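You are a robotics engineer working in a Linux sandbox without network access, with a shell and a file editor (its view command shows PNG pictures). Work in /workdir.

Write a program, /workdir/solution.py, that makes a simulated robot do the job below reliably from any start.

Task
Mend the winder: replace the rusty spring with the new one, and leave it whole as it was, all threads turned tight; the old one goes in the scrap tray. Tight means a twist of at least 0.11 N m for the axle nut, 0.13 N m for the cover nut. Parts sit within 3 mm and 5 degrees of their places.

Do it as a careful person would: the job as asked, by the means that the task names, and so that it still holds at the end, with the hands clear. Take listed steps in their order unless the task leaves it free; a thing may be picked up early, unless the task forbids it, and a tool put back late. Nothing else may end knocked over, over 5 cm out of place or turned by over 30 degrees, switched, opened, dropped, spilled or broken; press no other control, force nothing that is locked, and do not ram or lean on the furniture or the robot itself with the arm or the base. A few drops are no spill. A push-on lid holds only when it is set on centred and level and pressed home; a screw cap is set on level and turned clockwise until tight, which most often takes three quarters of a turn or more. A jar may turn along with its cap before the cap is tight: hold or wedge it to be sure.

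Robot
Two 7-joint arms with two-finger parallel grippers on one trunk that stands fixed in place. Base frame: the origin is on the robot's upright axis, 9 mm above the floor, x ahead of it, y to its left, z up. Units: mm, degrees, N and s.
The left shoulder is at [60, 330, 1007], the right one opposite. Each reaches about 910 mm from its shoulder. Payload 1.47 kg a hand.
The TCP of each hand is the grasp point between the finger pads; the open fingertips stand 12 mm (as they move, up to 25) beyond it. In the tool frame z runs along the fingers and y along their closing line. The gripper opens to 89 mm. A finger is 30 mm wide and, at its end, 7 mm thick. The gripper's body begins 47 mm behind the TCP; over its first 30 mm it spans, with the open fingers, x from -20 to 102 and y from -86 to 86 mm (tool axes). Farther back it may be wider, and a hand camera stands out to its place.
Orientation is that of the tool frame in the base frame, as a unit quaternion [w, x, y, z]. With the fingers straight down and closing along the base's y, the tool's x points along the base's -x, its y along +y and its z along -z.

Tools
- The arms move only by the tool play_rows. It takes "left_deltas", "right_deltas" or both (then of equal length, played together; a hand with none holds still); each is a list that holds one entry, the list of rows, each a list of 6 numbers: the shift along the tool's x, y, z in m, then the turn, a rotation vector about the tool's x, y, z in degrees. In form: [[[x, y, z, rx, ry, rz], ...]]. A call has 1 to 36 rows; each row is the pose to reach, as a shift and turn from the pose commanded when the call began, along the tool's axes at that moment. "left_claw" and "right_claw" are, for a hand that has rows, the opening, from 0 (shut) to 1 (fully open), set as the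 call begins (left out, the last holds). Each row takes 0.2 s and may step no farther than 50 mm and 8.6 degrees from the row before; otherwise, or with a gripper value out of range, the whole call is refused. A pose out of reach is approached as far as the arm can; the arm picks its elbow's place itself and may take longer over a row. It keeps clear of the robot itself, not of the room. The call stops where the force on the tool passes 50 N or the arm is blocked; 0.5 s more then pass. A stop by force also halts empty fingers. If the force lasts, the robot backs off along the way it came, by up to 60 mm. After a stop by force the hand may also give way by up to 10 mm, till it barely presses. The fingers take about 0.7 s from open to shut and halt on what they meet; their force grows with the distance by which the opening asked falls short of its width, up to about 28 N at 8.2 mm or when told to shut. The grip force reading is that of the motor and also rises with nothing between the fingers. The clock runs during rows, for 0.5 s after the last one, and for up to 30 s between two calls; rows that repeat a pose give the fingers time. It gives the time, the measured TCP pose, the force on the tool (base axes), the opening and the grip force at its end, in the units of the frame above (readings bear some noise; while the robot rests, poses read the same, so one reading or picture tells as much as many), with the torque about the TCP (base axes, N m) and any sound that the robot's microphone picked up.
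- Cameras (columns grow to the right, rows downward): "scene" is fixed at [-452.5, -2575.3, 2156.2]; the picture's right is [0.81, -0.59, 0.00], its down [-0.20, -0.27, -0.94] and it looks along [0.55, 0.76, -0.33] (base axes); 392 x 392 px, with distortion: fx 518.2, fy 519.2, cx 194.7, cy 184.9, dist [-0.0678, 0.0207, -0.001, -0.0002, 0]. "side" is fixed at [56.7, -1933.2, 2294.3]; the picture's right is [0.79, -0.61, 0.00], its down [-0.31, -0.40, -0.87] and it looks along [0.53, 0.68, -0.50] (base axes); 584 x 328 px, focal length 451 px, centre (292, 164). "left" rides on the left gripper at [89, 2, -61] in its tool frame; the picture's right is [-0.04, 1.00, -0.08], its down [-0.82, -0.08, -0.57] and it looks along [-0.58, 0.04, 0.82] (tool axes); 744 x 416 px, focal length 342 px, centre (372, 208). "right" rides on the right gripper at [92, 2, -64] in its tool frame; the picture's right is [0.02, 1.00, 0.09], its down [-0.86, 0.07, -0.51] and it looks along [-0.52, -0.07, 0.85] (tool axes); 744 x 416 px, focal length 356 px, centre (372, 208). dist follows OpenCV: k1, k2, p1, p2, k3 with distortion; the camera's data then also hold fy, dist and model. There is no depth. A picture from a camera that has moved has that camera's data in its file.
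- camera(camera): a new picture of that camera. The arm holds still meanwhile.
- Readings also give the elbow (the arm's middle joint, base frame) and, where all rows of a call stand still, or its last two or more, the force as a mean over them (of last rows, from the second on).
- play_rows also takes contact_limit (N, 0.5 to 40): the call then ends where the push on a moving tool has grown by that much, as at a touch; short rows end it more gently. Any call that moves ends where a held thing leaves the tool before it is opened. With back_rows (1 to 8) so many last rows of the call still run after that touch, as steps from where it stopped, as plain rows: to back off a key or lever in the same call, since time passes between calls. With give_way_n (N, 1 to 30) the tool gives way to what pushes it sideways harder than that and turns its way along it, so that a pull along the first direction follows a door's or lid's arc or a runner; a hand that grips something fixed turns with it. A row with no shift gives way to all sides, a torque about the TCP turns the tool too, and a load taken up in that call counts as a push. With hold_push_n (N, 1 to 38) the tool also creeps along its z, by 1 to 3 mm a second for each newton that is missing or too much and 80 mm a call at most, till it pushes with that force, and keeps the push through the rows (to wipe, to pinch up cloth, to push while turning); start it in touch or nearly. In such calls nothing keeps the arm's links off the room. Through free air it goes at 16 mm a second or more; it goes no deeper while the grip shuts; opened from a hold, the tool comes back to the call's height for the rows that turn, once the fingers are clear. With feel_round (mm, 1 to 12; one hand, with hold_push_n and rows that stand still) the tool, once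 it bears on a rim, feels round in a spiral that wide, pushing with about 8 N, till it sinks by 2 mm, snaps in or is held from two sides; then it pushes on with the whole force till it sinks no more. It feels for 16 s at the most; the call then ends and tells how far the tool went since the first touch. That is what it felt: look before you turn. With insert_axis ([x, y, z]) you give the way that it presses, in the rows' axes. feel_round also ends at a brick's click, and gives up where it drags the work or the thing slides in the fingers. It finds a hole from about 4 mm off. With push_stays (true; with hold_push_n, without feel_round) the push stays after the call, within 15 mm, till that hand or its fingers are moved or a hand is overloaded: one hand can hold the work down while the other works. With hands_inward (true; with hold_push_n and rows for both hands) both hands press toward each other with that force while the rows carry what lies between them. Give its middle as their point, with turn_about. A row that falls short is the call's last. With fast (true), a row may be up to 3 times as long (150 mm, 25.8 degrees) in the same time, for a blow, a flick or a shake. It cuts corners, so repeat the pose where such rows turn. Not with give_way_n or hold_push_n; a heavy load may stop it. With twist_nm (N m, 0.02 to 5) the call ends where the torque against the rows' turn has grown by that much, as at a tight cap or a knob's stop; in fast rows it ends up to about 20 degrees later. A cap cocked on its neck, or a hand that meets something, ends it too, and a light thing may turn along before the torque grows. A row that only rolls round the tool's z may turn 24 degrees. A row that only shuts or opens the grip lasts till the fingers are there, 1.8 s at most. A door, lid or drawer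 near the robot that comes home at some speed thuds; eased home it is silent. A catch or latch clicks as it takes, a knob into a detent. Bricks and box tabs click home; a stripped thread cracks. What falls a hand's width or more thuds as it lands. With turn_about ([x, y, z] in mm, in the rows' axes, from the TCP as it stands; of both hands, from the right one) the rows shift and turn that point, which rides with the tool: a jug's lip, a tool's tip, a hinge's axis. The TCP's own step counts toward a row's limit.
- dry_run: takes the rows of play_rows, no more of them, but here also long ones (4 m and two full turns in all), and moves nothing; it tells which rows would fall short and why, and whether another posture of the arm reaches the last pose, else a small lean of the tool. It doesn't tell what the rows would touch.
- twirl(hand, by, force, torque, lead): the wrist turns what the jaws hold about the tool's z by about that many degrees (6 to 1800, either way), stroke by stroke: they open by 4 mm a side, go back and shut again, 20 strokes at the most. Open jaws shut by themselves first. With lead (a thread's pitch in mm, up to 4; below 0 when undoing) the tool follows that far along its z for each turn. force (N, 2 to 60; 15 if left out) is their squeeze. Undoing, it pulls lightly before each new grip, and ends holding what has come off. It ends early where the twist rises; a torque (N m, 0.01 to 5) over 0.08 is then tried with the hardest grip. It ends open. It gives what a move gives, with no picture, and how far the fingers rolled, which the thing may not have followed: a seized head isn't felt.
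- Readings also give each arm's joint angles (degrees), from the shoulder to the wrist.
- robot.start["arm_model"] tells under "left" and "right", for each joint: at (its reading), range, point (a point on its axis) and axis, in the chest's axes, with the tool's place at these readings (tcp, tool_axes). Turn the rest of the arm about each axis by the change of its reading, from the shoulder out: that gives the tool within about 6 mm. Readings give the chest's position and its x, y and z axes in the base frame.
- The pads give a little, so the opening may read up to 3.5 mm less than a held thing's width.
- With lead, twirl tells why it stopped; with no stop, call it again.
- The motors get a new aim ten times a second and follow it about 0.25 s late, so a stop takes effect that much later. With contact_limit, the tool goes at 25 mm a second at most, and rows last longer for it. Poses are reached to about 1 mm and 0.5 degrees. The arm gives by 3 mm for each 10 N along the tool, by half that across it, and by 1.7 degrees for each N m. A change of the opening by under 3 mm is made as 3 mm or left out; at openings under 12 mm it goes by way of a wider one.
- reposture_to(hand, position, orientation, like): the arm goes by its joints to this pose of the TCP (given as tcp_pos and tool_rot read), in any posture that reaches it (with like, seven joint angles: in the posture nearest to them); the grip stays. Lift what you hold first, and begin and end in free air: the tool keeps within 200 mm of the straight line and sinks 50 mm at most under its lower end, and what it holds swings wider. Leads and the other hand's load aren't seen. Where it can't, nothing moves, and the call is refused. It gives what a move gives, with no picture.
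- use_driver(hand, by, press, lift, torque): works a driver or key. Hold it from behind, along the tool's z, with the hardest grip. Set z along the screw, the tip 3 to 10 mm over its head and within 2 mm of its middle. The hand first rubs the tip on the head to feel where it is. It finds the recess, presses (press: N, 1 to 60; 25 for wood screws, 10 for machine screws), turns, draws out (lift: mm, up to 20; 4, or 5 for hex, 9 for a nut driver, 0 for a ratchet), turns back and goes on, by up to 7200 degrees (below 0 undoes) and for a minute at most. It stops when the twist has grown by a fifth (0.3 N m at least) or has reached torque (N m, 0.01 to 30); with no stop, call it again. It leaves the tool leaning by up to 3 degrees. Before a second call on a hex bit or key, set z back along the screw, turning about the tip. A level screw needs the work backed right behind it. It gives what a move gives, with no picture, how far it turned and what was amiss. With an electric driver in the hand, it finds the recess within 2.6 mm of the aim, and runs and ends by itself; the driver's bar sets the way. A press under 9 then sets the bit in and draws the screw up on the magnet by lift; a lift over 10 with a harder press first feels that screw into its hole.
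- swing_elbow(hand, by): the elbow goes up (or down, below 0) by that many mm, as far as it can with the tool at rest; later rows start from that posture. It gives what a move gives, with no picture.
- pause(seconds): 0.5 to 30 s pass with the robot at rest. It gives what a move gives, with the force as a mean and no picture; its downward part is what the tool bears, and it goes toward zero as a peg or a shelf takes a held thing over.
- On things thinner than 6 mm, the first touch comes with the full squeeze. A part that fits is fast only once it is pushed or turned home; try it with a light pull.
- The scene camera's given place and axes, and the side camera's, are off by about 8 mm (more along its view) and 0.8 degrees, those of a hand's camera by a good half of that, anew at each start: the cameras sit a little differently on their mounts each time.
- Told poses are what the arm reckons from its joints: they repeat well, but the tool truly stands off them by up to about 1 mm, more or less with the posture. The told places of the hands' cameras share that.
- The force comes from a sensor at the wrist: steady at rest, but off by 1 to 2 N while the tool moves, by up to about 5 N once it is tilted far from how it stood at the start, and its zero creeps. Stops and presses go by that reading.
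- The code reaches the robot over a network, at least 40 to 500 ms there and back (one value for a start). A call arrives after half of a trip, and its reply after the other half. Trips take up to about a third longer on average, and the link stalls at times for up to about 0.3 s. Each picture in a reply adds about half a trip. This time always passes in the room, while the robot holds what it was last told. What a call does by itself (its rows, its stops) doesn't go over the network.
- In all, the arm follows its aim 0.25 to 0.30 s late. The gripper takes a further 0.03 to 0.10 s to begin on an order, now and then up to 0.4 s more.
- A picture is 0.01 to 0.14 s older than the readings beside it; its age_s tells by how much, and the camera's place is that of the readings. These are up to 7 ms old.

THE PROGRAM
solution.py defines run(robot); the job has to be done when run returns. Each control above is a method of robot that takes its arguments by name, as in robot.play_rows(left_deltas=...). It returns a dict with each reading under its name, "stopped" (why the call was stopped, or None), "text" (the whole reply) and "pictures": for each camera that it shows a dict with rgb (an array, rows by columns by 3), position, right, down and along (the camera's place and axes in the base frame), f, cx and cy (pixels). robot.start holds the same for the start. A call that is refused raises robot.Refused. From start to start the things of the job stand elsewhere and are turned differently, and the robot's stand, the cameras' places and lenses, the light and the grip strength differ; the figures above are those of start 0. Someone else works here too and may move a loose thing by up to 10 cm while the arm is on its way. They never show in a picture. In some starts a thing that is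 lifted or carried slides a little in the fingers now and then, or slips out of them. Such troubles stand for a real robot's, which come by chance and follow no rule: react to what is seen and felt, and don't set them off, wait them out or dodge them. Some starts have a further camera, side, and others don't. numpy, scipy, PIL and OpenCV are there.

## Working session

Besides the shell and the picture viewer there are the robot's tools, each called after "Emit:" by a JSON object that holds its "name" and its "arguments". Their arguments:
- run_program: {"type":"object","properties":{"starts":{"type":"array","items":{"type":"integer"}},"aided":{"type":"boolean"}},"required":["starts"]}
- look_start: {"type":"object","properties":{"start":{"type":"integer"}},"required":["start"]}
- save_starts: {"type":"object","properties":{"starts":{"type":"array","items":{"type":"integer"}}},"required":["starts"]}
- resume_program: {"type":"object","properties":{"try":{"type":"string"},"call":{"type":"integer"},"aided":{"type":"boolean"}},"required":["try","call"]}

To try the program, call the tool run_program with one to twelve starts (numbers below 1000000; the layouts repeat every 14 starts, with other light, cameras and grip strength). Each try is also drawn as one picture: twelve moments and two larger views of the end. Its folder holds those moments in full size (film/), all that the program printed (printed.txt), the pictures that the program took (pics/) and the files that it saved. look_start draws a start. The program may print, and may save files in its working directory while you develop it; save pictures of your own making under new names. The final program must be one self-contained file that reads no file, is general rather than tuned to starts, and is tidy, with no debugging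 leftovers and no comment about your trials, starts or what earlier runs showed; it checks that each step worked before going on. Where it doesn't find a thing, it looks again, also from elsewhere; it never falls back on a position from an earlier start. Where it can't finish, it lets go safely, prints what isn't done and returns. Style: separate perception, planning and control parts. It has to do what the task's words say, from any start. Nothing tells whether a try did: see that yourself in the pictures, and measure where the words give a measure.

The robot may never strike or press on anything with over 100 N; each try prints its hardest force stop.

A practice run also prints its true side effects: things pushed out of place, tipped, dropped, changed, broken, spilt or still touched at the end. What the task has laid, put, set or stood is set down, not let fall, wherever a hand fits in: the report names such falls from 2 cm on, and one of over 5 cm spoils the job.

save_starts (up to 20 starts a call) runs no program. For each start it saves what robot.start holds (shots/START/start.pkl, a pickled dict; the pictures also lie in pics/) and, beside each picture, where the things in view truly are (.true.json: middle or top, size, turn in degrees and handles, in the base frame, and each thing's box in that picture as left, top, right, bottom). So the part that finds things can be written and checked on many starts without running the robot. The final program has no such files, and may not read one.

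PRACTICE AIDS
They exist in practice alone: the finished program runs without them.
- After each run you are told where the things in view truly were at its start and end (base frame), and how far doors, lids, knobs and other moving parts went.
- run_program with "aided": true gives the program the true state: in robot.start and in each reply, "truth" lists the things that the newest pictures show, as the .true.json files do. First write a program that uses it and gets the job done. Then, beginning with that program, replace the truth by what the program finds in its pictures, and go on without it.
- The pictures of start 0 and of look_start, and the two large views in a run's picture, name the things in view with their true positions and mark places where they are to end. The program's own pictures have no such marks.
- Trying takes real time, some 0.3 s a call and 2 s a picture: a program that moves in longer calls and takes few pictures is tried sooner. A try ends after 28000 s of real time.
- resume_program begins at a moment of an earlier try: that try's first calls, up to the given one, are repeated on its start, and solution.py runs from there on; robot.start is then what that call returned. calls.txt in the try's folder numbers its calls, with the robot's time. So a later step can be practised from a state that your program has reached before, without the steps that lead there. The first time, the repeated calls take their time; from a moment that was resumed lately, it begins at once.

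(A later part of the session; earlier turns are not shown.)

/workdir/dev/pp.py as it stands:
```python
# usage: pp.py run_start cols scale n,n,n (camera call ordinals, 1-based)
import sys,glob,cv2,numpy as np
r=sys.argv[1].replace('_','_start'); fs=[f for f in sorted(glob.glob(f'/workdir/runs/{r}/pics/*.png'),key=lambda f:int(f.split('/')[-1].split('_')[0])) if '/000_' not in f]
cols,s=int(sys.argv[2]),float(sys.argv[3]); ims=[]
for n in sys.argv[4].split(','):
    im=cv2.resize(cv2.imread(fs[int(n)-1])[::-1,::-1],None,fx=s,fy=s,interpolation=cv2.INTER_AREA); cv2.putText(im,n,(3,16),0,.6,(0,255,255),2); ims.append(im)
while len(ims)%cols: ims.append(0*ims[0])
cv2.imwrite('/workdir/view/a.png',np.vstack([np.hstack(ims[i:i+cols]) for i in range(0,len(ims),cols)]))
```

View /workdir/view/e2.png

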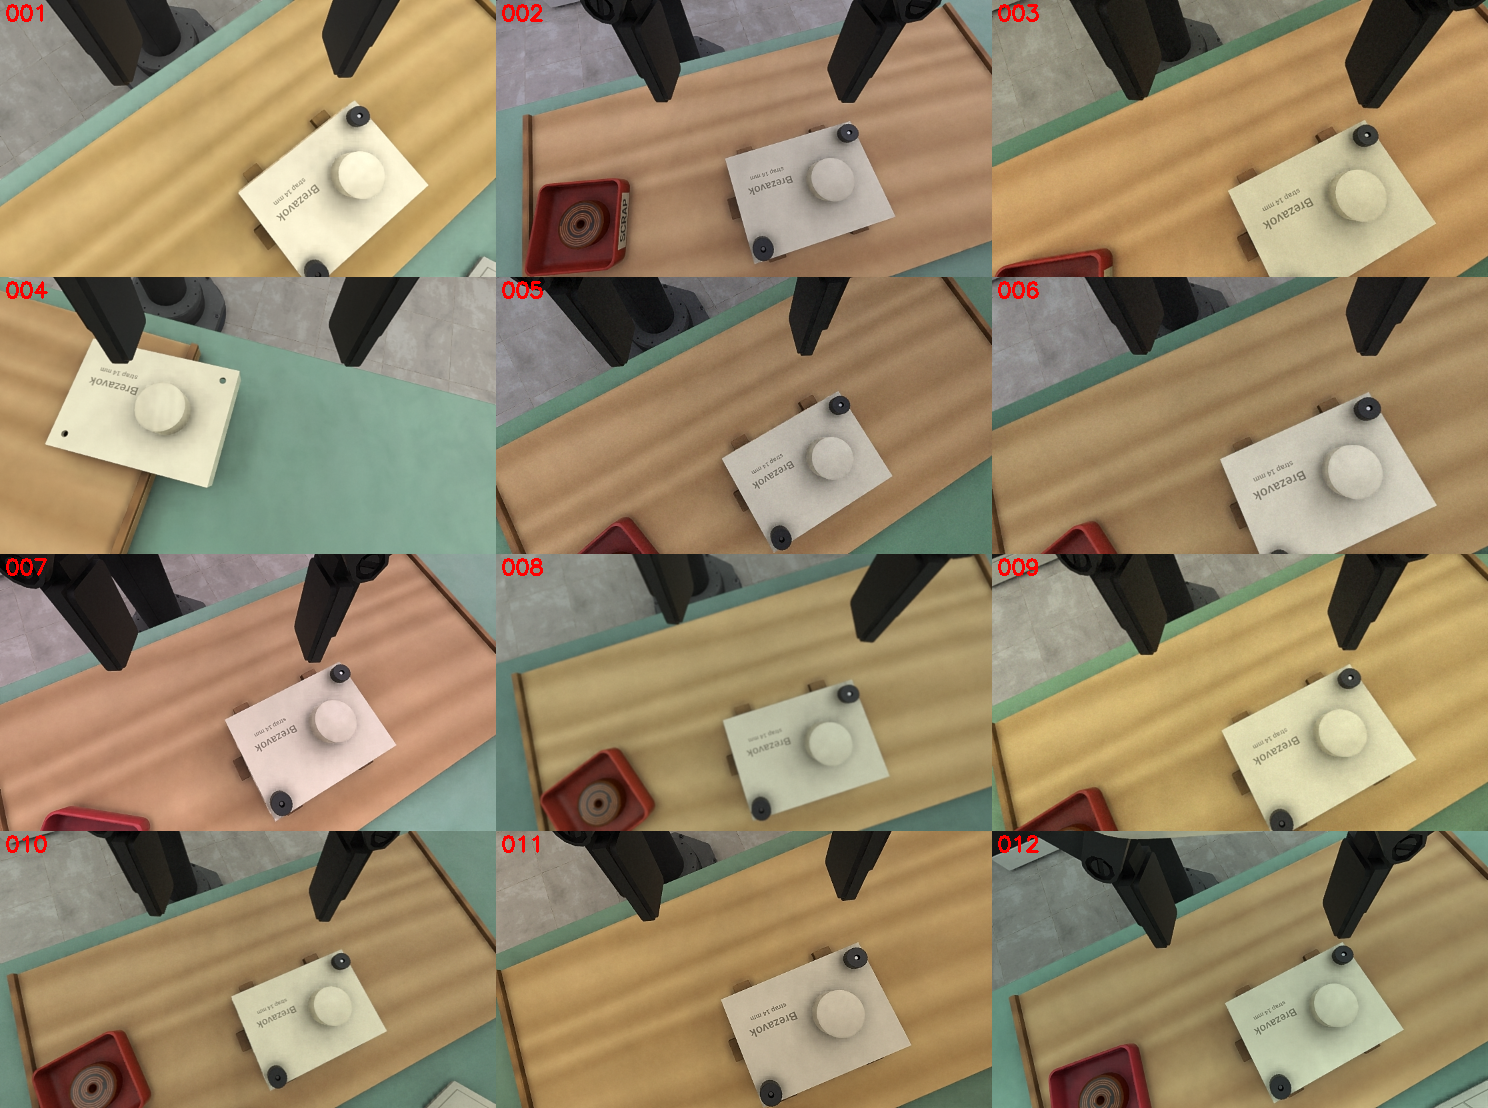

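View /workdir/runs/071_start8004/film.png

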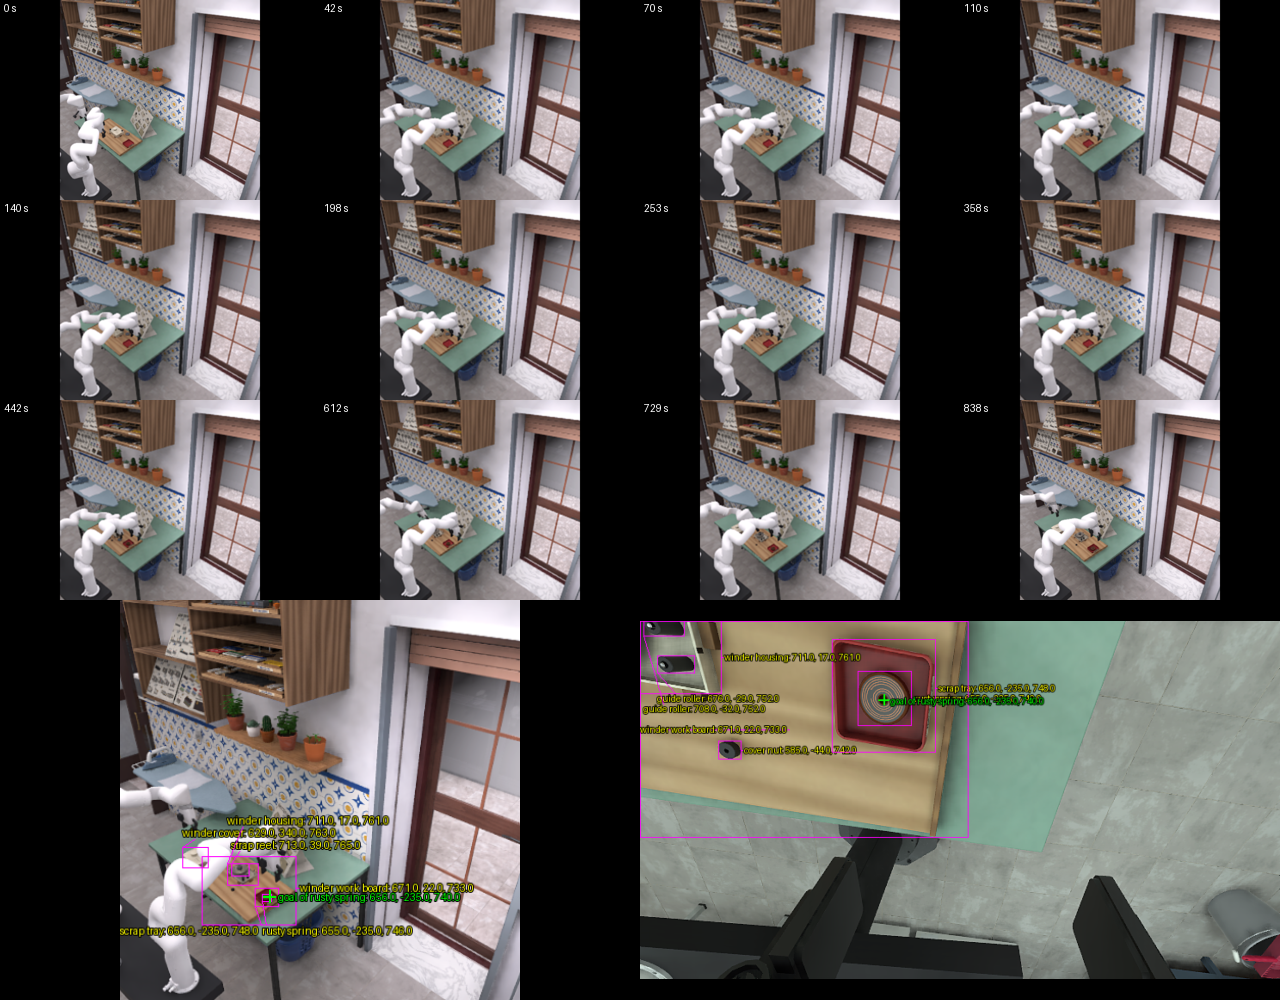

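```bash
cd /workdir && cat src/g_job.py
```

```text
@dataclass(eq=False)
class Part:
    kind: Kind
    seat: tuple  # the place of its foot in the winder's frame
    pose: Pose = None  # where it was last seen or left
    astray: bool = False  # whether it may have fallen or tipped since
    hidden_at: Pose = None  # where it could not be seen from close by
    shove: Shove = None  # how it was last shoved, since it was last in a hand


class Job:
    """The steps of the repair. Each begins with a look at where its part is, so it can be repeated."""
    TRIES = 16

    def __init__(self, robot):
        self.robot = robot
        self.arms = [Arm(robot, hand) for hand in ("left", "right")]
        self.main = self.winder = self.level = self.board = self.tray = None
        self.bumps = []  # where the fingers have been in vain
        self.nuts = [Part(COVER_NUT, (*stud, 39)) for stud in STUDS]
        self.cover, self.reel = Part(COVER, (0, 0, 16)), Part(REEL, (0, 0, 16))
        self.old, self.new = Part(RUSTY_SPRING, (0, 0, 4)), Part(NEW_SPRING, (0, 0, 4))
        self.stack = [*self.nuts, self.cover, Part(AXLE_NUT, (0, 0, 42)), self.reel]
        self.parts = [*self.stack, self.old, self.new]

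    # ---- the order of the work

    def steps(self):
        return [("find the winder", self.survey, ()),
                *[(f"take off the {part.kind.name}", self.remove, (part,)) for part in [*self.stack, self.old]],
                ("lay the rusty spring in the scrap tray", self.scrap, (self.old,)),
                *[(f"fit the {part.kind.name}", self.install, (part,)) for part in [self.new, *self.stack[::-1]]],
                ("see that the rusty spring is still in the tray", self.scrap, (self.old,))]

    def mend(self):
        """Does the job; returns the names of the steps that are not done."""
        steps = self.steps()
        try:
            while steps:
                self.attempt(*steps[0])
                del steps[0]
        except (Failure, self.robot.Refused) as failure:
            print(f"Stopping: {failure}.")
        finally:
            for arm in self.arms:
                self.withdraw(arm)
        return [name for name, _, _ in steps]

    def attempt(self, name, step, parts):
        for _ in range(self.TRIES):
            try:
                return step(*parts)
            except (Mishap, self.robot.Refused) as mishap:
                print(f"While trying to {name}: {mishap}.")
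                for arm in self.arms:
                    self.free_hand(arm)
                for part in parts:
                    part.astray = True
        raise Failure(f"could not {name}")

    def free_hand(self, arm):
        """After a mishap: lays down what the hand still carries, or lets go of what stands."""
        for tries_left in (2, 1, 0):
            with contextlib.suppress(Mishap, self.robot.Refused):
                if arm.part is not None and tries_left:
                    self.park(arm)
                elif arm.part is not None:
                    arm.slide(arm.aim.at_height(self.level).p)
                    self.release(arm, arm.pose @ arm.hold)
        arm.part = None
        if self.winder is not None and arm.aim.p[2] < self.clear_height(arm) - 1:
            arm.grip(arm.gap + 2 * FINGER_ROOM)
            arm.slide(arm.aim.at_height(self.clear_height(arm)).p, limit=10)

    def withdraw(self, arm):
        try:
            self.free_hand(arm)
            self.rest(arm)
        except (Mishap, self.robot.Refused) as mishap:
            print(f"The {arm.hand} arm did not get back to rest: {mishap}.")

    # ---- getting about

    def clear_height(self, arm, goal=None):
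        """The TCP's height at which the fingers, and what they hold, pass over all on the way to a goal."""
        hanging, radius = 32.0, 60.0
        if arm.part is not None:
            hanging = arm.aim.p[2] - arm.part.kind.solid(arm.aim @ arm.hold)[:, 2].min()
            radius = max(arm.part.kind.radius, arm.part.kind.width / 2 + 15)
        tall = [(self.winder @ (MIDDLE, 0, 0), 95), (self.cover.pose.p, 35)]
        if goal is not None and all(beside(point, arm.aim.p, goal.p) > radius + size for point, size in tall):
            return self.level + REEL.height + hanging + 6
        return self.level + (WINDER_HEIGHT if self.closed else 53) + hanging + 2

    def rest(self, arm):
        goal = arm.reach.rest()
        if np.linalg.norm(arm.aim.p - goal.p) > 20:
            arm.travel(goal, 0 if self.winder is None else self.clear_height(arm) + 40, OPEN)

    def untwist(self, arm):
        arm.move(arm.aim.at_height(arm.reach.rest().p[2] - 60))
        arm.unfold()

    def go(self, arm, goal, gap=None):
        """Takes an arm to a pose, with the other one out of its way."""
        for other in self.arms:
            if other is not arm:
                self.rest(other)
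        if arm.twisted and arm.part is None:
            self.untwist(arm)
        arm.travel(goal, 0 if self.winder is None else self.clear_height(arm, goal), gap)

    def view_of(self, point, distance=230, arm=None, **how):
        """A picture from above a point, or None where no arm gets there."""
        nearest = min(self.arms, key=lambda one: apart(point, one.reach.shoulder) - 110 * (one is self.main))
        arm = arm or nearest
        goal = arm.reach.viewpoint(arm.lens, point, distance, **how)
        if goal is None:
            return None
        self.go(arm, goal, OPEN)
        view = arm.look()
        if self.board is not None:
            self.board.update(view)
        return view

    # ---- finding things

    def survey(self):
        """Finds the winder, and learns how the cameras sit and where the board is free."""
        for arm in self.arms:
            arm.unfold()
        for arm in self.arms:
            for goal in arm.reach.lookouts():
                if arm.mount is None:
                    self.go(arm, goal, OPEN)
                    arm.mount = mount_from_fingers(arm.look())
        cover = self.first_sight_of_cover()
        arm = self.main = min(self.arms, key=lambda one: apart(cover.p, one.reach.shoulder))
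        middle = cover @ (MIDDLE, 0, 23)
        views = [self.view_of(middle, 215, arm, aside=aside, least_tilt=tilt)
                 for aside, tilt in ((-45, 10), (45, 10), (10, 30))]
        if None in views:
            raise Failure("the winder is out of reach")
        mount, sighting = mount_from_cover(views, np.zeros(6) if arm.mount is None else arm.mount, cover)
        if sighting.support < 0.6:
            raise Mishap("the views of the winder don't agree")
        arm.mount, self.winder = mount, sighting.pose.raised(-16)
        self.level = self.winder.p[2]
        for part in [*self.stack, self.old]:
            part.pose = self.seat(part)
        self.board = BoardMap(views[-1], self.winder.p.copy())
        for side in (-140, 140):
            view = self.view_of(self.winder.p + (-70, side, 0), 340, arm)
            view = view.without(COVER.solid(self.cover.pose, 5))
            self.new.pose = self.new.pose or spot(view, NEW_SPRING, self.winder.p, 360)
            self.tray = self.tray or spot_tray(view, self.level)
        self.find_tray()
        if self.new.pose is None:
            self.find(self.new)
        else:
            self.new.pose = self.new.pose.at_height(self.level)

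    def first_sight_of_cover(self):
        for arm in self.arms:
            for goal in arm.reach.lookouts():
                self.go(arm, goal, OPEN)
                cover = spot_cover(arm.look().without_fingers())
                if cover is not None:
                    return cover
        raise Failure("the winder is nowhere to be seen")

    def search_points(self, last):
        """Where to look for a thing: where it was, round there, and then all over the bench."""
        points = [self.winder.p + (x, y, 0) for y in (-300, -190, -80, 30, 140, 250) for x in (40, -40, -120)]
        if last is None:
            return points
        shifts = ((0, 0, 0), (0, 75, 0), (-60, 0, 0), (0, -75, 0), (60, 0, 0))
        last = last.at_height(min(last.p[2], self.level + 25)).p
        return [last + shift for shift in shifts] + sorted(points, key=lambda point: apart(point, last))

    def seat(self, part):
        return self.winder @ Pose(part.seat)

    def is_seated(self, part):
        """Whether the part is on its pin: a nut on its thread, any other right home."""
        if part.pose is None or part.kind.on_head or any(arm.part is part for arm in self.arms):
            return False
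        off = self.seat(part).toward(part.pose)
        play = 4 + (part.kind.thread.length if part.kind.thread else 0)
        return apart(off, (0, 0)) < 3.5 and -5 < off[2] < play and part.pose.lean < (12 if part.kind.thread else 3)

    def is_over_housing(self, part, margin=0.0):
        x, y, _ = self.winder.inverse() @ part.pose @ (UP * part.kind.height / 2)
        return abs(x - MIDDLE) < 72 + margin and abs(y) < 51 + margin

    def floor_under(self, kind, pose):
        """The height of the board, or of the bench for a part that has fallen off it."""
        return self.level - BOARD_THICKNESS * (kind.solid(pose, 0)[:, 2].min() < self.level - 8)

    def is_off_board(self, part):
        return self.floor_under(part.kind, part.pose) < self.level

    def is_beside_reel(self, part):
        return (self.is_seated(self.reel) and not self.closed
                and self.is_over_housing(part) and part.pose.p[2] < self.level + 25)

    @property
    def closed(self):
        return self.is_seated(self.cover)

    def find(self, part):
        """Looks for a part till it is found, and notes where it is."""
        others = [other.pose @ (UP * other.kind.face[2]) for other in self.parts if other is not part and other.pose
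                  and (other in self.nuts or other is self.cover or not self.is_seated(other))]
        views, yaw = [], (part.pose or self.winder).yaw
        for point in self.search_points(part.pose):
            view = self.view_of(point)
            if view is None:
                continue
            if part.pose is not None and not part.astray:
                pose = spot(view, part.kind, part.pose.p, 8, others)
                part.astray = pose is None
                if pose is not None:
                    part.pose = pose.at_height(part.pose.p[2])
                    return
            views = sorted([*views, view], key=lambda one: apart(one.camera.p, view.camera.p))
            for kind, pose in search_all_ways(views, part.kind, Pose.level((*point[:2], self.level), yaw), others):
                if pose is not None:
                    part.kind = kind
                    self.note(part, pose, view)
                    return
        raise Failure(f"the {part.kind.name} is nowhere to be seen")

    def note(self, part, pose, view):
        """Notes a part's new pose; one whose middle is as low as it can be stands level."""
        if part is not self.cover and apart(pose.p, self.seat(part).p) < 25:
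            with contextlib.suppress(Mishap):
                self.check_winder(view.without(part.kind.solid(pose)))
        floor = self.floor_under(part.kind, pose)
        pose = pose.raised(max(0, floor - part.kind.solid(pose, 0)[:, 2].min()))
        seat, half = self.seat(part), UP * part.kind.height / 2
        if part.pose is not None and apart(part.pose @ half, pose @ half) > 6:
            self.bumps = []
        upright = Pose.level(pose @ half - half, pose.yaw)
        z = seat.p[2] if apart(upright.p, seat.p) < 3.5 else floor
        stands = abs(upright.p[2] - z) < 2.2 and pose.lean < TOPPLED
        part.pose, part.astray = upright.at_height(z) if stands else pose, False

    def find_tray(self):
        for point in self.search_points(self.tray):
            view = self.view_of(point, 260)
            tray = None if view is None else spot_tray(view, self.level)
            if tray is not None:
                self.tray = tray
                return view
        raise Failure("the scrap tray is nowhere to be seen")

    def check_winder(self, view):
        """Measures the winder anew, as it has some play between its chocks."""
        if not self.closed and self.is_seated(self.reel):
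            view = view.without(REEL.solid(self.seat(self.reel)))
        pose = measure_winder(view, self.winder.at_height(self.level), self.closed)
        if pose is None:
            raise Mishap("the winder is not where it was")
        seated = [part for part in self.parts if self.is_seated(part)]
        self.winder = pose
        for part in seated:
            part.pose = self.seat(part)

    def check_hold(self, arm):
        """Sees how the part lies in the hand; returns the view, with the part masked out."""
        kind = arm.part.kind
        view = arm.look()
        held = measure_held(view, kind, view.tool @ arm.hold)
        if held is None:
            raise Mishap(f"the {kind.name} is not as it was gripped")
        arm.hold = view.tool.inverse() @ held
        return view.without(kind.solid(held))

    # ---- picking up and laying down

    def straddle(self, arm, part, yaw, tilt):
        """Brings the open fingers round a part, with a last look from just above it."""
        kind = part.kind
        above = max(kind.height - kind.tips + 20, self.level + 48 - part.pose.p[2] - kind.tips)
        above += 0.5 * min(part.pose.lean, 30)
        self.go(arm, grasp_askew(kind, part.pose, yaw, tilt).raised(above), kind.width + 2 * FINGER_ROOM)
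        view = arm.look()
        if self.is_seated(part):
            self.check_winder(view)
        elif is_overturned(view, kind, part.pose):
            part.kind = OVERTURNED[kind]
            raise Mishap(f"the {kind.name} lies the other way up")
        else:
            pose = measure(view, kind, part.pose)
            if pose is None and (part.hidden_at is None or apart(part.hidden_at.p, part.pose.p) > 3):
                part.hidden_at = part.pose
                raise Mishap(f"the {kind.name} is not to be seen where it was")
            part.pose, part.hidden_at = pose or part.pose, None
        goal = grasp_askew(kind, part.pose, yaw, tilt)
        closing = goal.R[:, 1]
        arm.move(goal.shifted((UP - closing * closing[2]) * (above - 8)))
        arm.slide(goal.p, gentle=2)
        if arm.pose.p[2] > goal.p[2] + 4:
            self.avoid(arm)
            raise Mishap(f"a finger met something beside the {kind.name}")

    def avoid(self, arm):
        """Keeps later tries away from where the fingertips now are, till the part has moved."""
        self.bumps += [arm.pose @ (0, side * (arm.gap / 2 + 4), fingertip(arm.gap)) for side in (1, -1)]

    def close_on(self, arm, part):
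        """Grips a part without dragging at it; returns the force that the free hand read."""
        arm.grip(None)
        free_force = arm.force
        arm.grip(part.kind.width - 15)
        if not arm.holds(part.kind):
            raise Mishap(f"the fingers missed the {part.kind.name}")
        arm.relieve(free_force)
< truncated lines 320-446 >
..._shoved = part is not self.cover and not self.is_off_board(part)
        if grips[arm].room < 2 and may_be_shoved and self.shove(part, plan_freeing):
            raise Mishap(f"the fingers had no room round the {part.kind.name}")
        if grips[arm].room < 0 and part.kind.thread and self.is_beside_reel(part):
            self.dig_out(part)
            raise Mishap(f"the {part.kind.name} lay in the housing")
        self.pick(arm, part, grips[arm].yaw, grips[arm].tilt)
        return arm

    def fetch(self, arm, part, tilt):
        """Gets a loose part into a hand with this tilt, by way of a free spot if need be."""
        grip = self.best_grip(arm, part, tilt)
        if grip is None or grip.tilt != tilt or grip.cost > tilt + 40 or part.pose.lean > 1:
            self.park(self.pick_loose(part, self.arms))
            self.find(part)
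        self.pick_loose(part, [arm], tilt)

    def carry_pose(self, arm, foot, yaw=None):
        return carrying(arm.aim, arm.aim @ arm.hold, foot, yaw)

    def lay_down(self, arm, foot, yaw):
        """Stands the held part on a point and lets go once it is borne."""
        goal = self.carry_pose(arm, foot, yaw)
        self.go(arm, goal.at_height(self.clear_height(arm, goal)))
        touched = arm.slide(goal.raised(-5).p, limit=2.5, gentle=9)
        held = arm.pose @ arm.hold
        self.board.bare &= ~self.board.under(arm.part.kind.solid(held))
        if not touched or arm.pose.p[2] > goal.p[2] + 9:
            raise Mishap(f"the {arm.part.kind.name} found no footing")
        self.release(arm, Pose.level(held.p, held.yaw).at_height(foot[2]))

    def release(self, arm, pose):
        part, arm.part = arm.part, None
        part.pose = pose
        arm.grip(part.kind.width + 2 * FINGER_ROOM)
        arm.move(arm.aim.at_height(self.clear_height(arm)))

    def free_cells(self, part):
        """Maps of where the board is free for a part: as last seen, and as far as all else is known."""
        taken = self.board.under(self.winder @ HOUSING_BULK, self.tray @ TRAY,
                                 *[other.kind.solid(other.pose) for other in self.parts if other is not part])
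        return self.board.bare & ~taken, self.board.wood & ~taken

    def park(self, arm):
        """Lays the held part on a free spot, from which the main arm can take it upright."""
        part = arm.part
        later = [other.kind for other in [*self.stack, self.old] if other is not part and self.is_seated(other)]
        toward = self.tray.p if part is self.old else arm.aim.p
        possible = arm.reach.covers(part.kind, self.board.points, arm.aim.lean if arm.aim.lean > 8 else 0)
        handy = possible & self.main.reach.covers(part.kind, self.board.points, 0)
        for free, reachable in itertools.product(self.free_cells(part), (handy, possible)):
            foot = plan_spot(self.board, free, reachable, part.kind, later, (arm.aim @ arm.hold).yaw, toward)
            if foot is not None:
                self.lay_down(arm, foot, arm.reach.bearing(foot) if arm.aim.lean > 8 else arm.aim.yaw)
                return
        raise Mishap(f"there is no room for the {part.kind.name}")

    def tumble(self, nut):
        """Takes a nut that stands on its head and lays it on its side, from where it can be tipped upright."""
        arm = self.main
        self.fetch(arm, nut, 0)
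        goal = plan_tumble(self.board, self.free_cells(nut)[1], arm.reach, self.obstacles(nut), nut.kind, arm.hold)
        if goal is None:
            raise Mishap(f"there is no room to turn the {nut.kind.name} over")
        self.go(arm, Pose(goal.p, tool_axes(goal.yaw, 0)).raised(95))
        arm.move(goal.raised(95))
        arm.slide(goal.raised(-4).p, gentle=8)
        nut.kind, nut.pose, arm.part = OVERTURNED[nut.kind], arm.pose @ arm.hold, None
        arm.grip(nut.kind.width + 2 * FINGER_ROOM)
        self.untwist(arm)

    def dig_out(self, nut):
        """Gets a nut out of the housing by taking the reel off for the while."""
        steps = [(f"take off the {part.kind.name}", self.remove, (part,)) for part in (self.reel, nut)]
        if self.is_seated(self.new):
            steps.append(("fit the reel", self.install, (self.reel,)))
        for step in steps:
            self.attempt(*step)

    # ---- taking apart

    def remove(self, part):
        self.find(part)
        if not self.is_seated(part):
            if (part.pose.p[2] == self.level and apart(part.pose.p, self.tray.p) > 60
                    and apart(part.pose.p, self.winder @ (MIDDLE, 0, 0)) > 95):
                return
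            arm = self.pick_loose(part, self.arms)
        elif part.kind.thread:
            arm = self.unscrew(part)
        else:
            arm = self.main
            self.pick(arm, part, self.square_yaw, self.seat_tilt(part))
        self.park(arm)

    def stroke(self, nut):
        stroke = plan_stroke(self.main.reach, nut.kind, self.seat(nut).p)
        if stroke is None:
            raise Failure(f"the {nut.kind.name} is out of reach")
        return stroke

    def seat_tilt(self, part):
        """The tilt with which the main arm holds a part at its seat."""
        if part.kind.thread:
            return self.stroke(part).tilt
        tilt = self.main.reach.least_tilt(part.kind, self.seat(part).p, self.square_yaw)
        if tilt is None:
            raise Failure("the winder is out of reach")
        return tilt

    def unscrew(self, nut):
        """Turns a nut off its thread, stroke by stroke, and lifts it clear."""
        arm, kind, thread, stroke = self.main, nut.kind, nut.kind.thread, self.stroke(nut)
        self.straddle(arm, nut, stroke.middle, stroke.tilt)
        pivot, height = arm.aim.inverse() @ nut.pose.p, arm.aim.p[2]
        for count in range(1, math.ceil((thread.turns + 3) * 360 / stroke.angle)):
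            axis = arm.aim @ pivot
            arm.swing(axis, stroke.low - arm.aim.yaw, height - arm.aim.p[2], gap=kind.width + 2 * FINGER_ROOM)
            if count * stroke.angle / 360 < thread.turns + 0.3:
                arm.swing(axis, stroke.angle, thread.lead(stroke.angle), gap=0)
            elif self.draw_off(arm, nut, axis, stroke):
                arm.swing(axis, stroke.middle - arm.aim.yaw, 8, pace=12)
                return arm
            if not arm.holds(kind):
                break
        arm.swing(axis, stroke.middle - arm.aim.yaw, gap=kind.width + 2 * FINGER_ROOM)
        raise Mishap(f"the {kind.name} does not come off")

    def draw_off(self, arm, nut, axis, stroke):
        """Makes a stroke that ends with a light pull; tells whether the nut came away.

        A nut that jams at the start of its thread is turned in a little, which frees it for the next stroke.
        """
        thread, loose = nut.kind.thread, nut.kind.width + 2 * FINGER_ROOM
        height = arm.aim.p[2] + thread.length
        arm.swing(axis, stroke.angle - 50, thread.lead(stroke.angle - 50), gap=0, twist_nm=JAM_TORQUE)
        arm.grip(loose)
        arm.move(arm.aim.at_height(height))
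        free_force = self.close_on(arm, nut)
        nut.pose = self.seat(nut).raised(thread.length)
        self.take(arm, nut)
        for angle, rise in ((20, 0.5), (10, 1.2), (10, 1.8), (10, 3)):
            jammed = arm.swing(axis, angle, rise, pace=8, twist_nm=JAM_TORQUE)
            if jammed or arm.force[2] < free_force[2] - 1.6:
                break
        else:
            return True
        arm.part = None
        arm.move(arm.aim.at_height(height))
        if jammed:
            arm.swing(axis, stroke.middle - arm.aim.yaw, gap=loose)
            arm.grip(0)
            arm.swing(axis, -30)
        return False

    # ---- the old spring

    def scrap(self, spring):
        """Lays the rusty spring in the tray."""
        if self.is_in_tray(spring):
            return
        self.find(spring)
        arm = min(self.arms, key=lambda one: apart(self.tray.p, one.reach.shoulder))
        tilt = arm.reach.least_tilt(spring.kind, self.tray.p, self.tray_yaw(arm))
        if tilt is None:
            raise Failure("the scrap tray is out of reach")
        self.fetch(arm, spring, tilt)
        self.go(arm, self.carry_pose(arm, self.tray.p + UP * 36, self.tray_yaw(arm)))
        if not shows_tray(self.check_hold(arm), self.tray):
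            raise Mishap("the tray is no longer where it was")
        self.lay_down(arm, self.tray @ (0, 0, TRAY_FLOOR), self.tray_yaw(arm))
        if not self.is_in_tray(spring):
            raise Mishap("the rusty spring is not to be seen in the tray")

    def is_in_tray(self, spring):
        view = self.find_tray().without_fingers()
        marks = round_marks(view, spring.kind, self.tray @ (0, 0, TRAY_FLOOR), 28)
        return any(score > 0.45 for score, _ in marks)

    def tray_yaw(self, arm):
        bearing = arm.reach.bearing(self.tray.p)
        return bearing + wrapped(self.tray.yaw - bearing, 90)

    # ---- building up

    def install(self, part):
        after_mishap = part.astray
        self.find(part)
        if part.kind.on_head:
            self.tumble(part)
            raise Mishap(f"the {part.kind.name} stood on its head")
        if after_mishap and not self.is_over_housing(part, part.kind.radius):
            self.view_of_seat(part)
        if not self.is_seated(part):
            self.fetch(self.main, part, self.seat_tilt(part))
            self.put_on(part)
        elif part.kind.thread:
            stroke = self.stroke(part)
            self.straddle(self.main, part, stroke.middle, stroke.tilt)
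            self.screw(part, 0)
        self.check_home(part)

    def view_of_seat(self, part):
        """A slanting view of a part's seat, in which the winder is seen to be in its place."""
        seat = self.seat(part)
        aside = math.copysign(110, (self.winder @ (MIDDLE, 0, 0))[1] - seat.p[1])
        view = self.view_of(seat.p + (-20, aside, 0), 220, self.main) or self.view_of(self.winder.p, 260, self.main)
        self.check_winder(view)
        return view

    def check_home(self, part):
        view = self.view_of_seat(part)
        rise = measure_rise(view, part.kind, self.seat(part))
        if rise is None or rise > 2.5:
            raise Mishap(f"the {part.kind.name} is not home")

    def over_seat(self, arm, height):
        """The tool's pose that holds its part so high over that part's seat."""
        part, seat = arm.part, self.seat(arm.part)
        if part is self.cover:
            return seat.raised(height) @ arm.hold.inverse()
        yaw = self.stroke(part).middle if part.kind.thread else self.square_yaw
        return self.carry_pose(arm, seat.p + UP * height, yaw)

    def put_on(self, part):
        """Lowers the held part over its pin: a nut to the start of its thread, others right home."""
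        arm, kind = self.main, part.kind
        self.go(arm, self.over_seat(arm, max(kind.entry + 10, 57 - part.seat[2])))
        view = self.check_hold(arm)
        if part is not self.cover:
            self.check_winder(view)
        for height in (5, 3):
            arm.move(self.over_seat(arm, kind.entry + height))
        bottom, free_force = self.over_seat(arm, kind.thread.length if kind.thread else 0).p[2], arm.force
        for feel in (4, 4, 5) if kind.thread else (0, 3, 4, 5):
            if kind.thread or self.lower(arm, bottom) > 2.5:
                arm.press(feel)
            if arm.pose.p[2] < bottom + (1.5 if kind.thread else 2.5):
                break
        else:
            self.draw_up(arm, free_force)
            raise Mishap(f"the {kind.name} does not go on")
        part.pose, arm.part = self.seat(part), None
        arm.stand_off(kind.width + 22)
        if kind.thread:
            self.screw(part, kind.thread.turns - 0.5)
        else:
            arm.move(arm.aim.at_height(self.clear_height(arm)))

    @staticmethod
    def lower(arm, bottom):
        """Goes down till the held part is borne; returns how far the tool then is above the height bottom."""
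        arm.slide(arm.aim.at_height(bottom - 3).p, gentle=6)
        return arm.pose.p[2] - bottom

    def screw(self, nut, free_turns):
        """Turns a nut, which the fingers are round, down and tight; briskly for the first free_turns."""
        arm, kind, thread, stroke = self.main, nut.kind, nut.kind.thread, self.stroke(nut)
        axis, loose = self.seat(nut).p, kind.width + STROKE_ROOM
        arm.move(grasp(kind, axis, stroke.middle, stroke.tilt))
        turned, tight, margins = 0.0, False, list(TORQUE_MARGINS)
        while not tight and margins and turned < (thread.turns + 3) * 360:
            brisk = turned + stroke.angle < free_turns * 360
            angle = stroke.angle if brisk else min(stroke.angle, 240)
            lead = thread.lead(angle)
            start = grasp(kind, axis + UP * lead, stroke.high, stroke.tilt)
            arm.swing(axis, stroke.high - arm.aim.yaw, start.p[2] - arm.aim.p[2], gap=loose)
            stopped = arm.swing(axis, -angle, -lead, gap=0, pace=22 if brisk else 7, twist_nm=0.1)
            turned += stroke.high - arm.aim.yaw + 10 * stopped
            if not arm.holds(kind):
                break
            loaded = arm.twist(axis)
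            arm.grip(loose)
            if stopped or loaded - arm.twist(axis) > 0.08:
                twist = self.tighten(arm, nut, stroke, thread.tight + margins[0])
                tight = twist >= thread.tight + margins[0]
                margins = margins[1:] if twist > 0.08 else margins
        arm.grip(loose)
        arm.swing(axis, stroke.middle - arm.aim.yaw)
        if not tight:
            raise Mishap(f"the {kind.name} does not come tight")

    def tighten(self, arm, nut, stroke, torque):
        """Takes a fresh grip and turns on in small steps, up to a torque; returns the most that the nut bore.

        Pads that slip on the nut's corners take hold again on its flats.
        """
        axis, half = self.seat(nut).p, min(27.0, stroke.angle / 2)
        yaws, free_twists = stroke.middle + np.array([-half, 0, half]), []
        for yaw in yaws:  # the sensor's zero changes with the hand's pose
            arm.swing(axis, yaw - arm.aim.yaw)
            arm.move(grasp(nut.kind, axis, yaw, stroke.tilt))
            free_twists.append(arm.twist(axis))
        free_force = self.close_on(arm, nut)
        most, first_gap = 0.0, arm.gap
        for count in range(int(2 * half / 3)):
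            arm.play([arm.aim.swung(-3, axis)] * 3)
            most = max(most, arm.twist(axis) - np.interp(arm.aim.yaw, yaws, free_twists))
            turns_freely = count >= 4 and most < 0.05 and abs(arm.gap - first_gap) < 0.5
            if most >= torque or turns_freely:
                break
            arm.relieve(free_force, 3)
        return most


def run(robot):
    left_undone = Job(robot).mend()
    if left_undone:
        print("Not done: " + "; ".join(left_undone) + ".")
    else:
        print("The winder is mended and the rusty spring is in the scrap tray.")
```

```bash
cd /workdir && sed -n 318,448p src/g_job.py
```

```text
            raise Mishap(f"the fingers missed the {part.kind.name}")
        arm.relieve(free_force)
        return free_force

    def take(self, arm, part):
        """Notes that the part is in the hand; the fingers have centred it between them."""
        hold = arm.pose.inverse() @ part.pose
        arm.part, arm.hold, part.shove = part, Pose(hold.p * (1, 0, 1), hold.R), None

    def pick(self, arm, part, yaw, tilt):
        self.straddle(arm, part, yaw, tilt)
        free_force = self.close_on(arm, part)
        self.take(arm, part)
        self.draw_up(arm, free_force)
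        self.bumps = []
        if part.pose.p[2] == self.level:
            self.board.bare |= self.board.under(part.kind.solid(part.pose, 10))
        if part.pose.lean > 1:
            arm.move(arm.aim.at_height(max(self.clear_height(arm), arm.aim.p[2])))
            arm.move(self.carry_pose(arm, (arm.aim @ arm.hold).p))

    def draw_up(self, arm, free_force):
        """Lifts the held part gently off its footing or its pin; one that is caught is left there."""
        part, start = arm.part, arm.aim.p
        held, seat = arm.aim @ arm.hold, self.seat(part)
        lift = max(10, (apart(held.p, seat.p) < 10) * (seat.p[2] + part.kind.entry + 3 - held.p[2]))
        for _ in range(3):
            stopped = arm.slide(start + UP * lift)
            caught = arm.force[2] < free_force[2] - (2.0 if part.kind.thread else 3.5)
            if caught or not stopped:
                break
        on_axle = lift > REEL.height
        if caught or stopped or (on_axle and self.lifts_housing(arm)):
            arm.slide(start, limit=8)
            if on_axle:
                arm.swing(held.p, 30, pace=8, twist_nm=JAM_TORQUE)  # loosens what wedges it
            part.pose, arm.part = held, None
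            raise Mishap(f"the {part.kind.name} is caught")
        if on_axle and part is self.reel:
            self.shed_spring(arm, free_force)

    @staticmethod
    def shed_spring(arm, free_force):
        """Strips a spring that clings under the lifted reel off on the axle, lest it drag the housing along."""
        for by in (3, 4, 5):
            arm.shake(by)
            if arm.force[2] > free_force[2] - REEL_WEIGHT - 0.6:
                break
        arm.move(arm.aim.raised(NEW_SPRING.height + 3))

    def lifts_housing(self, arm):
        """Whether the housing, which is too light to be felt, has come up with the held part."""
        view = arm.look().without(arm.part.kind.solid(arm.pose @ arm.hold))
        return measure_winder(view, self.winder, False) is None

    @property
    def square_yaw(self):
        """The tool's yaw that closes the fingers along the winder's length."""
        return wrapped(self.winder.yaw + 90, 180)

    def obstacles(self, part):
        """Points on all that stands round a part."""
        board = self.board.bare_round(part.pose.p, 50 * self.is_off_board(part))
        return np.vstack([self.winder @ HOUSING_BULK, self.tray @ TRAY_RIM, board, *self.bumps]
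                         + [other.pose @ other.kind.outline[:, :3] for other in self.parts if other is not part])

    def best_grip(self, arm, part, least_tilt=0):
        liked = self.square_yaw + (part.pose.yaw - self.winder.yaw if part is self.cover else 0)
        floor = self.floor_under(part.kind, part.pose)
        return plan_grip(arm.reach, self.obstacles(part), floor, part.kind, part.pose, liked, least_tilt)

    def shove(self, part, plan):
        """Moves a part with the shut fingertips of the nearest arm that has a plan; tells whether one had."""
        for arm in sorted(self.arms, key=lambda one: apart(part.pose.p, one.reach.shoulder)):
            shove = plan(arm.reach, self.obstacles(part), part.kind, part.pose)
            if shove is not None:
                self.go(arm, shove.start.at_height(max(self.clear_height(arm), shove.start.p[2] + 15)), 0)
                met = arm.slide(shove.start.p - UP * 5 * shove.on_top, gentle=9)
                self.avoid(arm)
                if not met:
                    part.shove = shove
                    arm.slide(shove.start.p + shove.way)
                elif shove.on_top and arm.pose.p[2] < shove.start.p[2] + 9:
                    arm.drag(shove.way)
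                arm.slide(arm.aim.at_height(self.clear_height(arm)).p, limit=10)
                return True
        return False

    def lift_out(self, nut):
        """Takes a nut that lies on its side to a free spot; tells whether there was room to try."""
        arm = self.main
        pinch = plan_pinch(arm.reach, self.obstacles(nut), nut.kind, nut.pose)
        if pinch is None:
            return False
        above = pinch.tool.at_height(max(self.clear_height(arm), pinch.tool.p[2] + 25))
        self.go(arm, above, pinch.kind.width + PINCH_ROOM)
        met = arm.slide(pinch.tool.p, gentle=9)
        self.avoid(arm)
        if not met:
            lying = Part(pinch.kind, nut.seat, pinch.pose)
            free_force = self.close_on(arm, lying)
            self.take(arm, lying)
            self.draw_up(arm, free_force)
            self.park(arm)
            nut.pose, self.bumps = lying.pose, []
        return True

    def help_up(self, nut):
        """Takes the next step toward standing a lying nut up; that is done best away from the winder."""
        if self.is_over_housing(nut, 25) and self.lift_out(nut):
            return
        if self.is_beside_reel(nut):
            self.dig_out(nut)
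            return
        if nut.shove is not None and tips_upright(nut.shove.way, nut.pose):  # it only slid: try its other end
            nut.pose = nut.pose @ Pose(UP * nut.kind.height, rotation((180, 0, 0)))
        self.shove(nut, plan_righting)

    def pick_loose(self, part, arms, least_tilt=0):
        """Picks a loose part up with whichever of the arms takes it best; returns that arm."""
        if part.kind.drums and part.pose.lean > TOPPLED:
            self.help_up(part)
            raise Mishap(f"the {part.kind.name} lay on its side")
        grips = {arm: self.best_grip(arm, part, least_tilt) for arm in arms}
        able = [arm for arm in arms if grips[arm] is not None]
        if not able:
            raise Failure(f"the {part.kind.name} is out of reach")
        arm = min(able, key=lambda one: grips[one].cost + 12 * (one is not self.main))
        may_be_shoved = part is not self.cover and not self.is_off_board(part)
        if grips[arm].room < 2 and may_be_shoved and self.shove(part, plan_freeing):
            raise Mishap(f"the fingers had no room round the {part.kind.name}")
```

```bash
cd /workdir && grep -n camera runs/071_start8004/calls.txt | awk '{print NR": "$0}' | cut -c1-70 | tail -42; sed -n 300,345p runs/071_start8004/calls.txt | cut -c1-150
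```

```text
46: 344:344 654.5 s camera
47: 346:346 656.4 s camera
48: 348:348 663.2 s camera
49: 350:350 666.5 s camera
50: 352:352 668.3 s camera
51: 354:354 675.8 s camera
52: 356:356 679.1 s camera
53: 358:358 680.9 s camera
54: 360:360 688.0 s camera
55: 362:362 691.3 s camera
56: 364:364 693.2 s camera
57: 366:366 701.6 s camera
58: 368:368 705.7 s camera
59: 370:370 707.6 s camera
60: 372:372 715.8 s camera
61: 374:374 719.8 s camera
62: 376:376 721.7 s camera
63: 378:378 729.5 s camera
64: 380:380 732.9 s camera
65: 382:382 734.9 s camera
66: 384:384 741.8 s camera
67: 386:386 745.9 s camera
68: 388:388 747.7 s camera
69: 390:390 755.6 s camera
70: 392:392 759.1 s camera
71: 394:394 761.1 s camera
72: 396:396 768.2 s camera
73: 398:398 772.3 s camera
74: 400:400 774.1 s camera
75: 402:402 782.0 s camera
76: 404:404 786.0 s camera
77: 406:406 787.9 s camera
78: 408:408 795.1 s camera
79: 410:410 798.4 s camera
80: 412:412 800.2 s camera
81: 414:414 808.1 s camera
82: 416:416 812.1 s camera
83: 418:418 814.0 s camera
84: 420:420 821.8 s camera
85: 422:422 825.3 s camera
86: 424:424 827.9 s camera
87: 426:426 834.9 s camera
300 589.2 s play_rows
301 590.7 s play_rows
302 591.9 s play_rows
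303 592.8 s play_rows
304 593.8 s play_rows
305 594.7 s play_rows
306 595.7 s play_rows
307 596.5 s play_rows
308 597.8 s play_rows
309 599.4 s play_rows
310 600.7 s play_rows
311 601.9 s play_rows
312 603.2 s play_rows
313 604.4 s play_rows
314 605.9 s play_rows
315 606.7 s play_rows
316 609.5 s play_rows
317 609.6 s camera
318 612.4 s play_rows
319 612.5 s camera
320 614.3 s play_rows
321 614.4 s camera
322 615.5 s play_rows
323 617.8 s play_rows
324 619.0 s play_rows
325 620.5 s play_rows
326 621.5 s play_rows
327 624.4 s play_rows
328 625.5 s play_rows
329 628.1 s play_rows
330 629.0 s play_rows
331 632.0 s play_rows
332 633.7 s play_rows
333 636.7 s play_rows
334 637.8 s play_rows
335 639.2 s play_rows
336 640.5 s play_rows
337 642.3 s play_rows
338 642.4 s camera
339 644.1 s play_rows
340 644.3 s camera
341 651.1 s play_rows
342 651.3 s camera
343 654.4 s play_rows
344 654.5 s camera
345 656.3 s play_rows
```

```bash
cd /workdir && python dev/pp.py 071_8004 3 0.65 39,40,41,42,43,44,45,46,47
```

```text
(no output)
```

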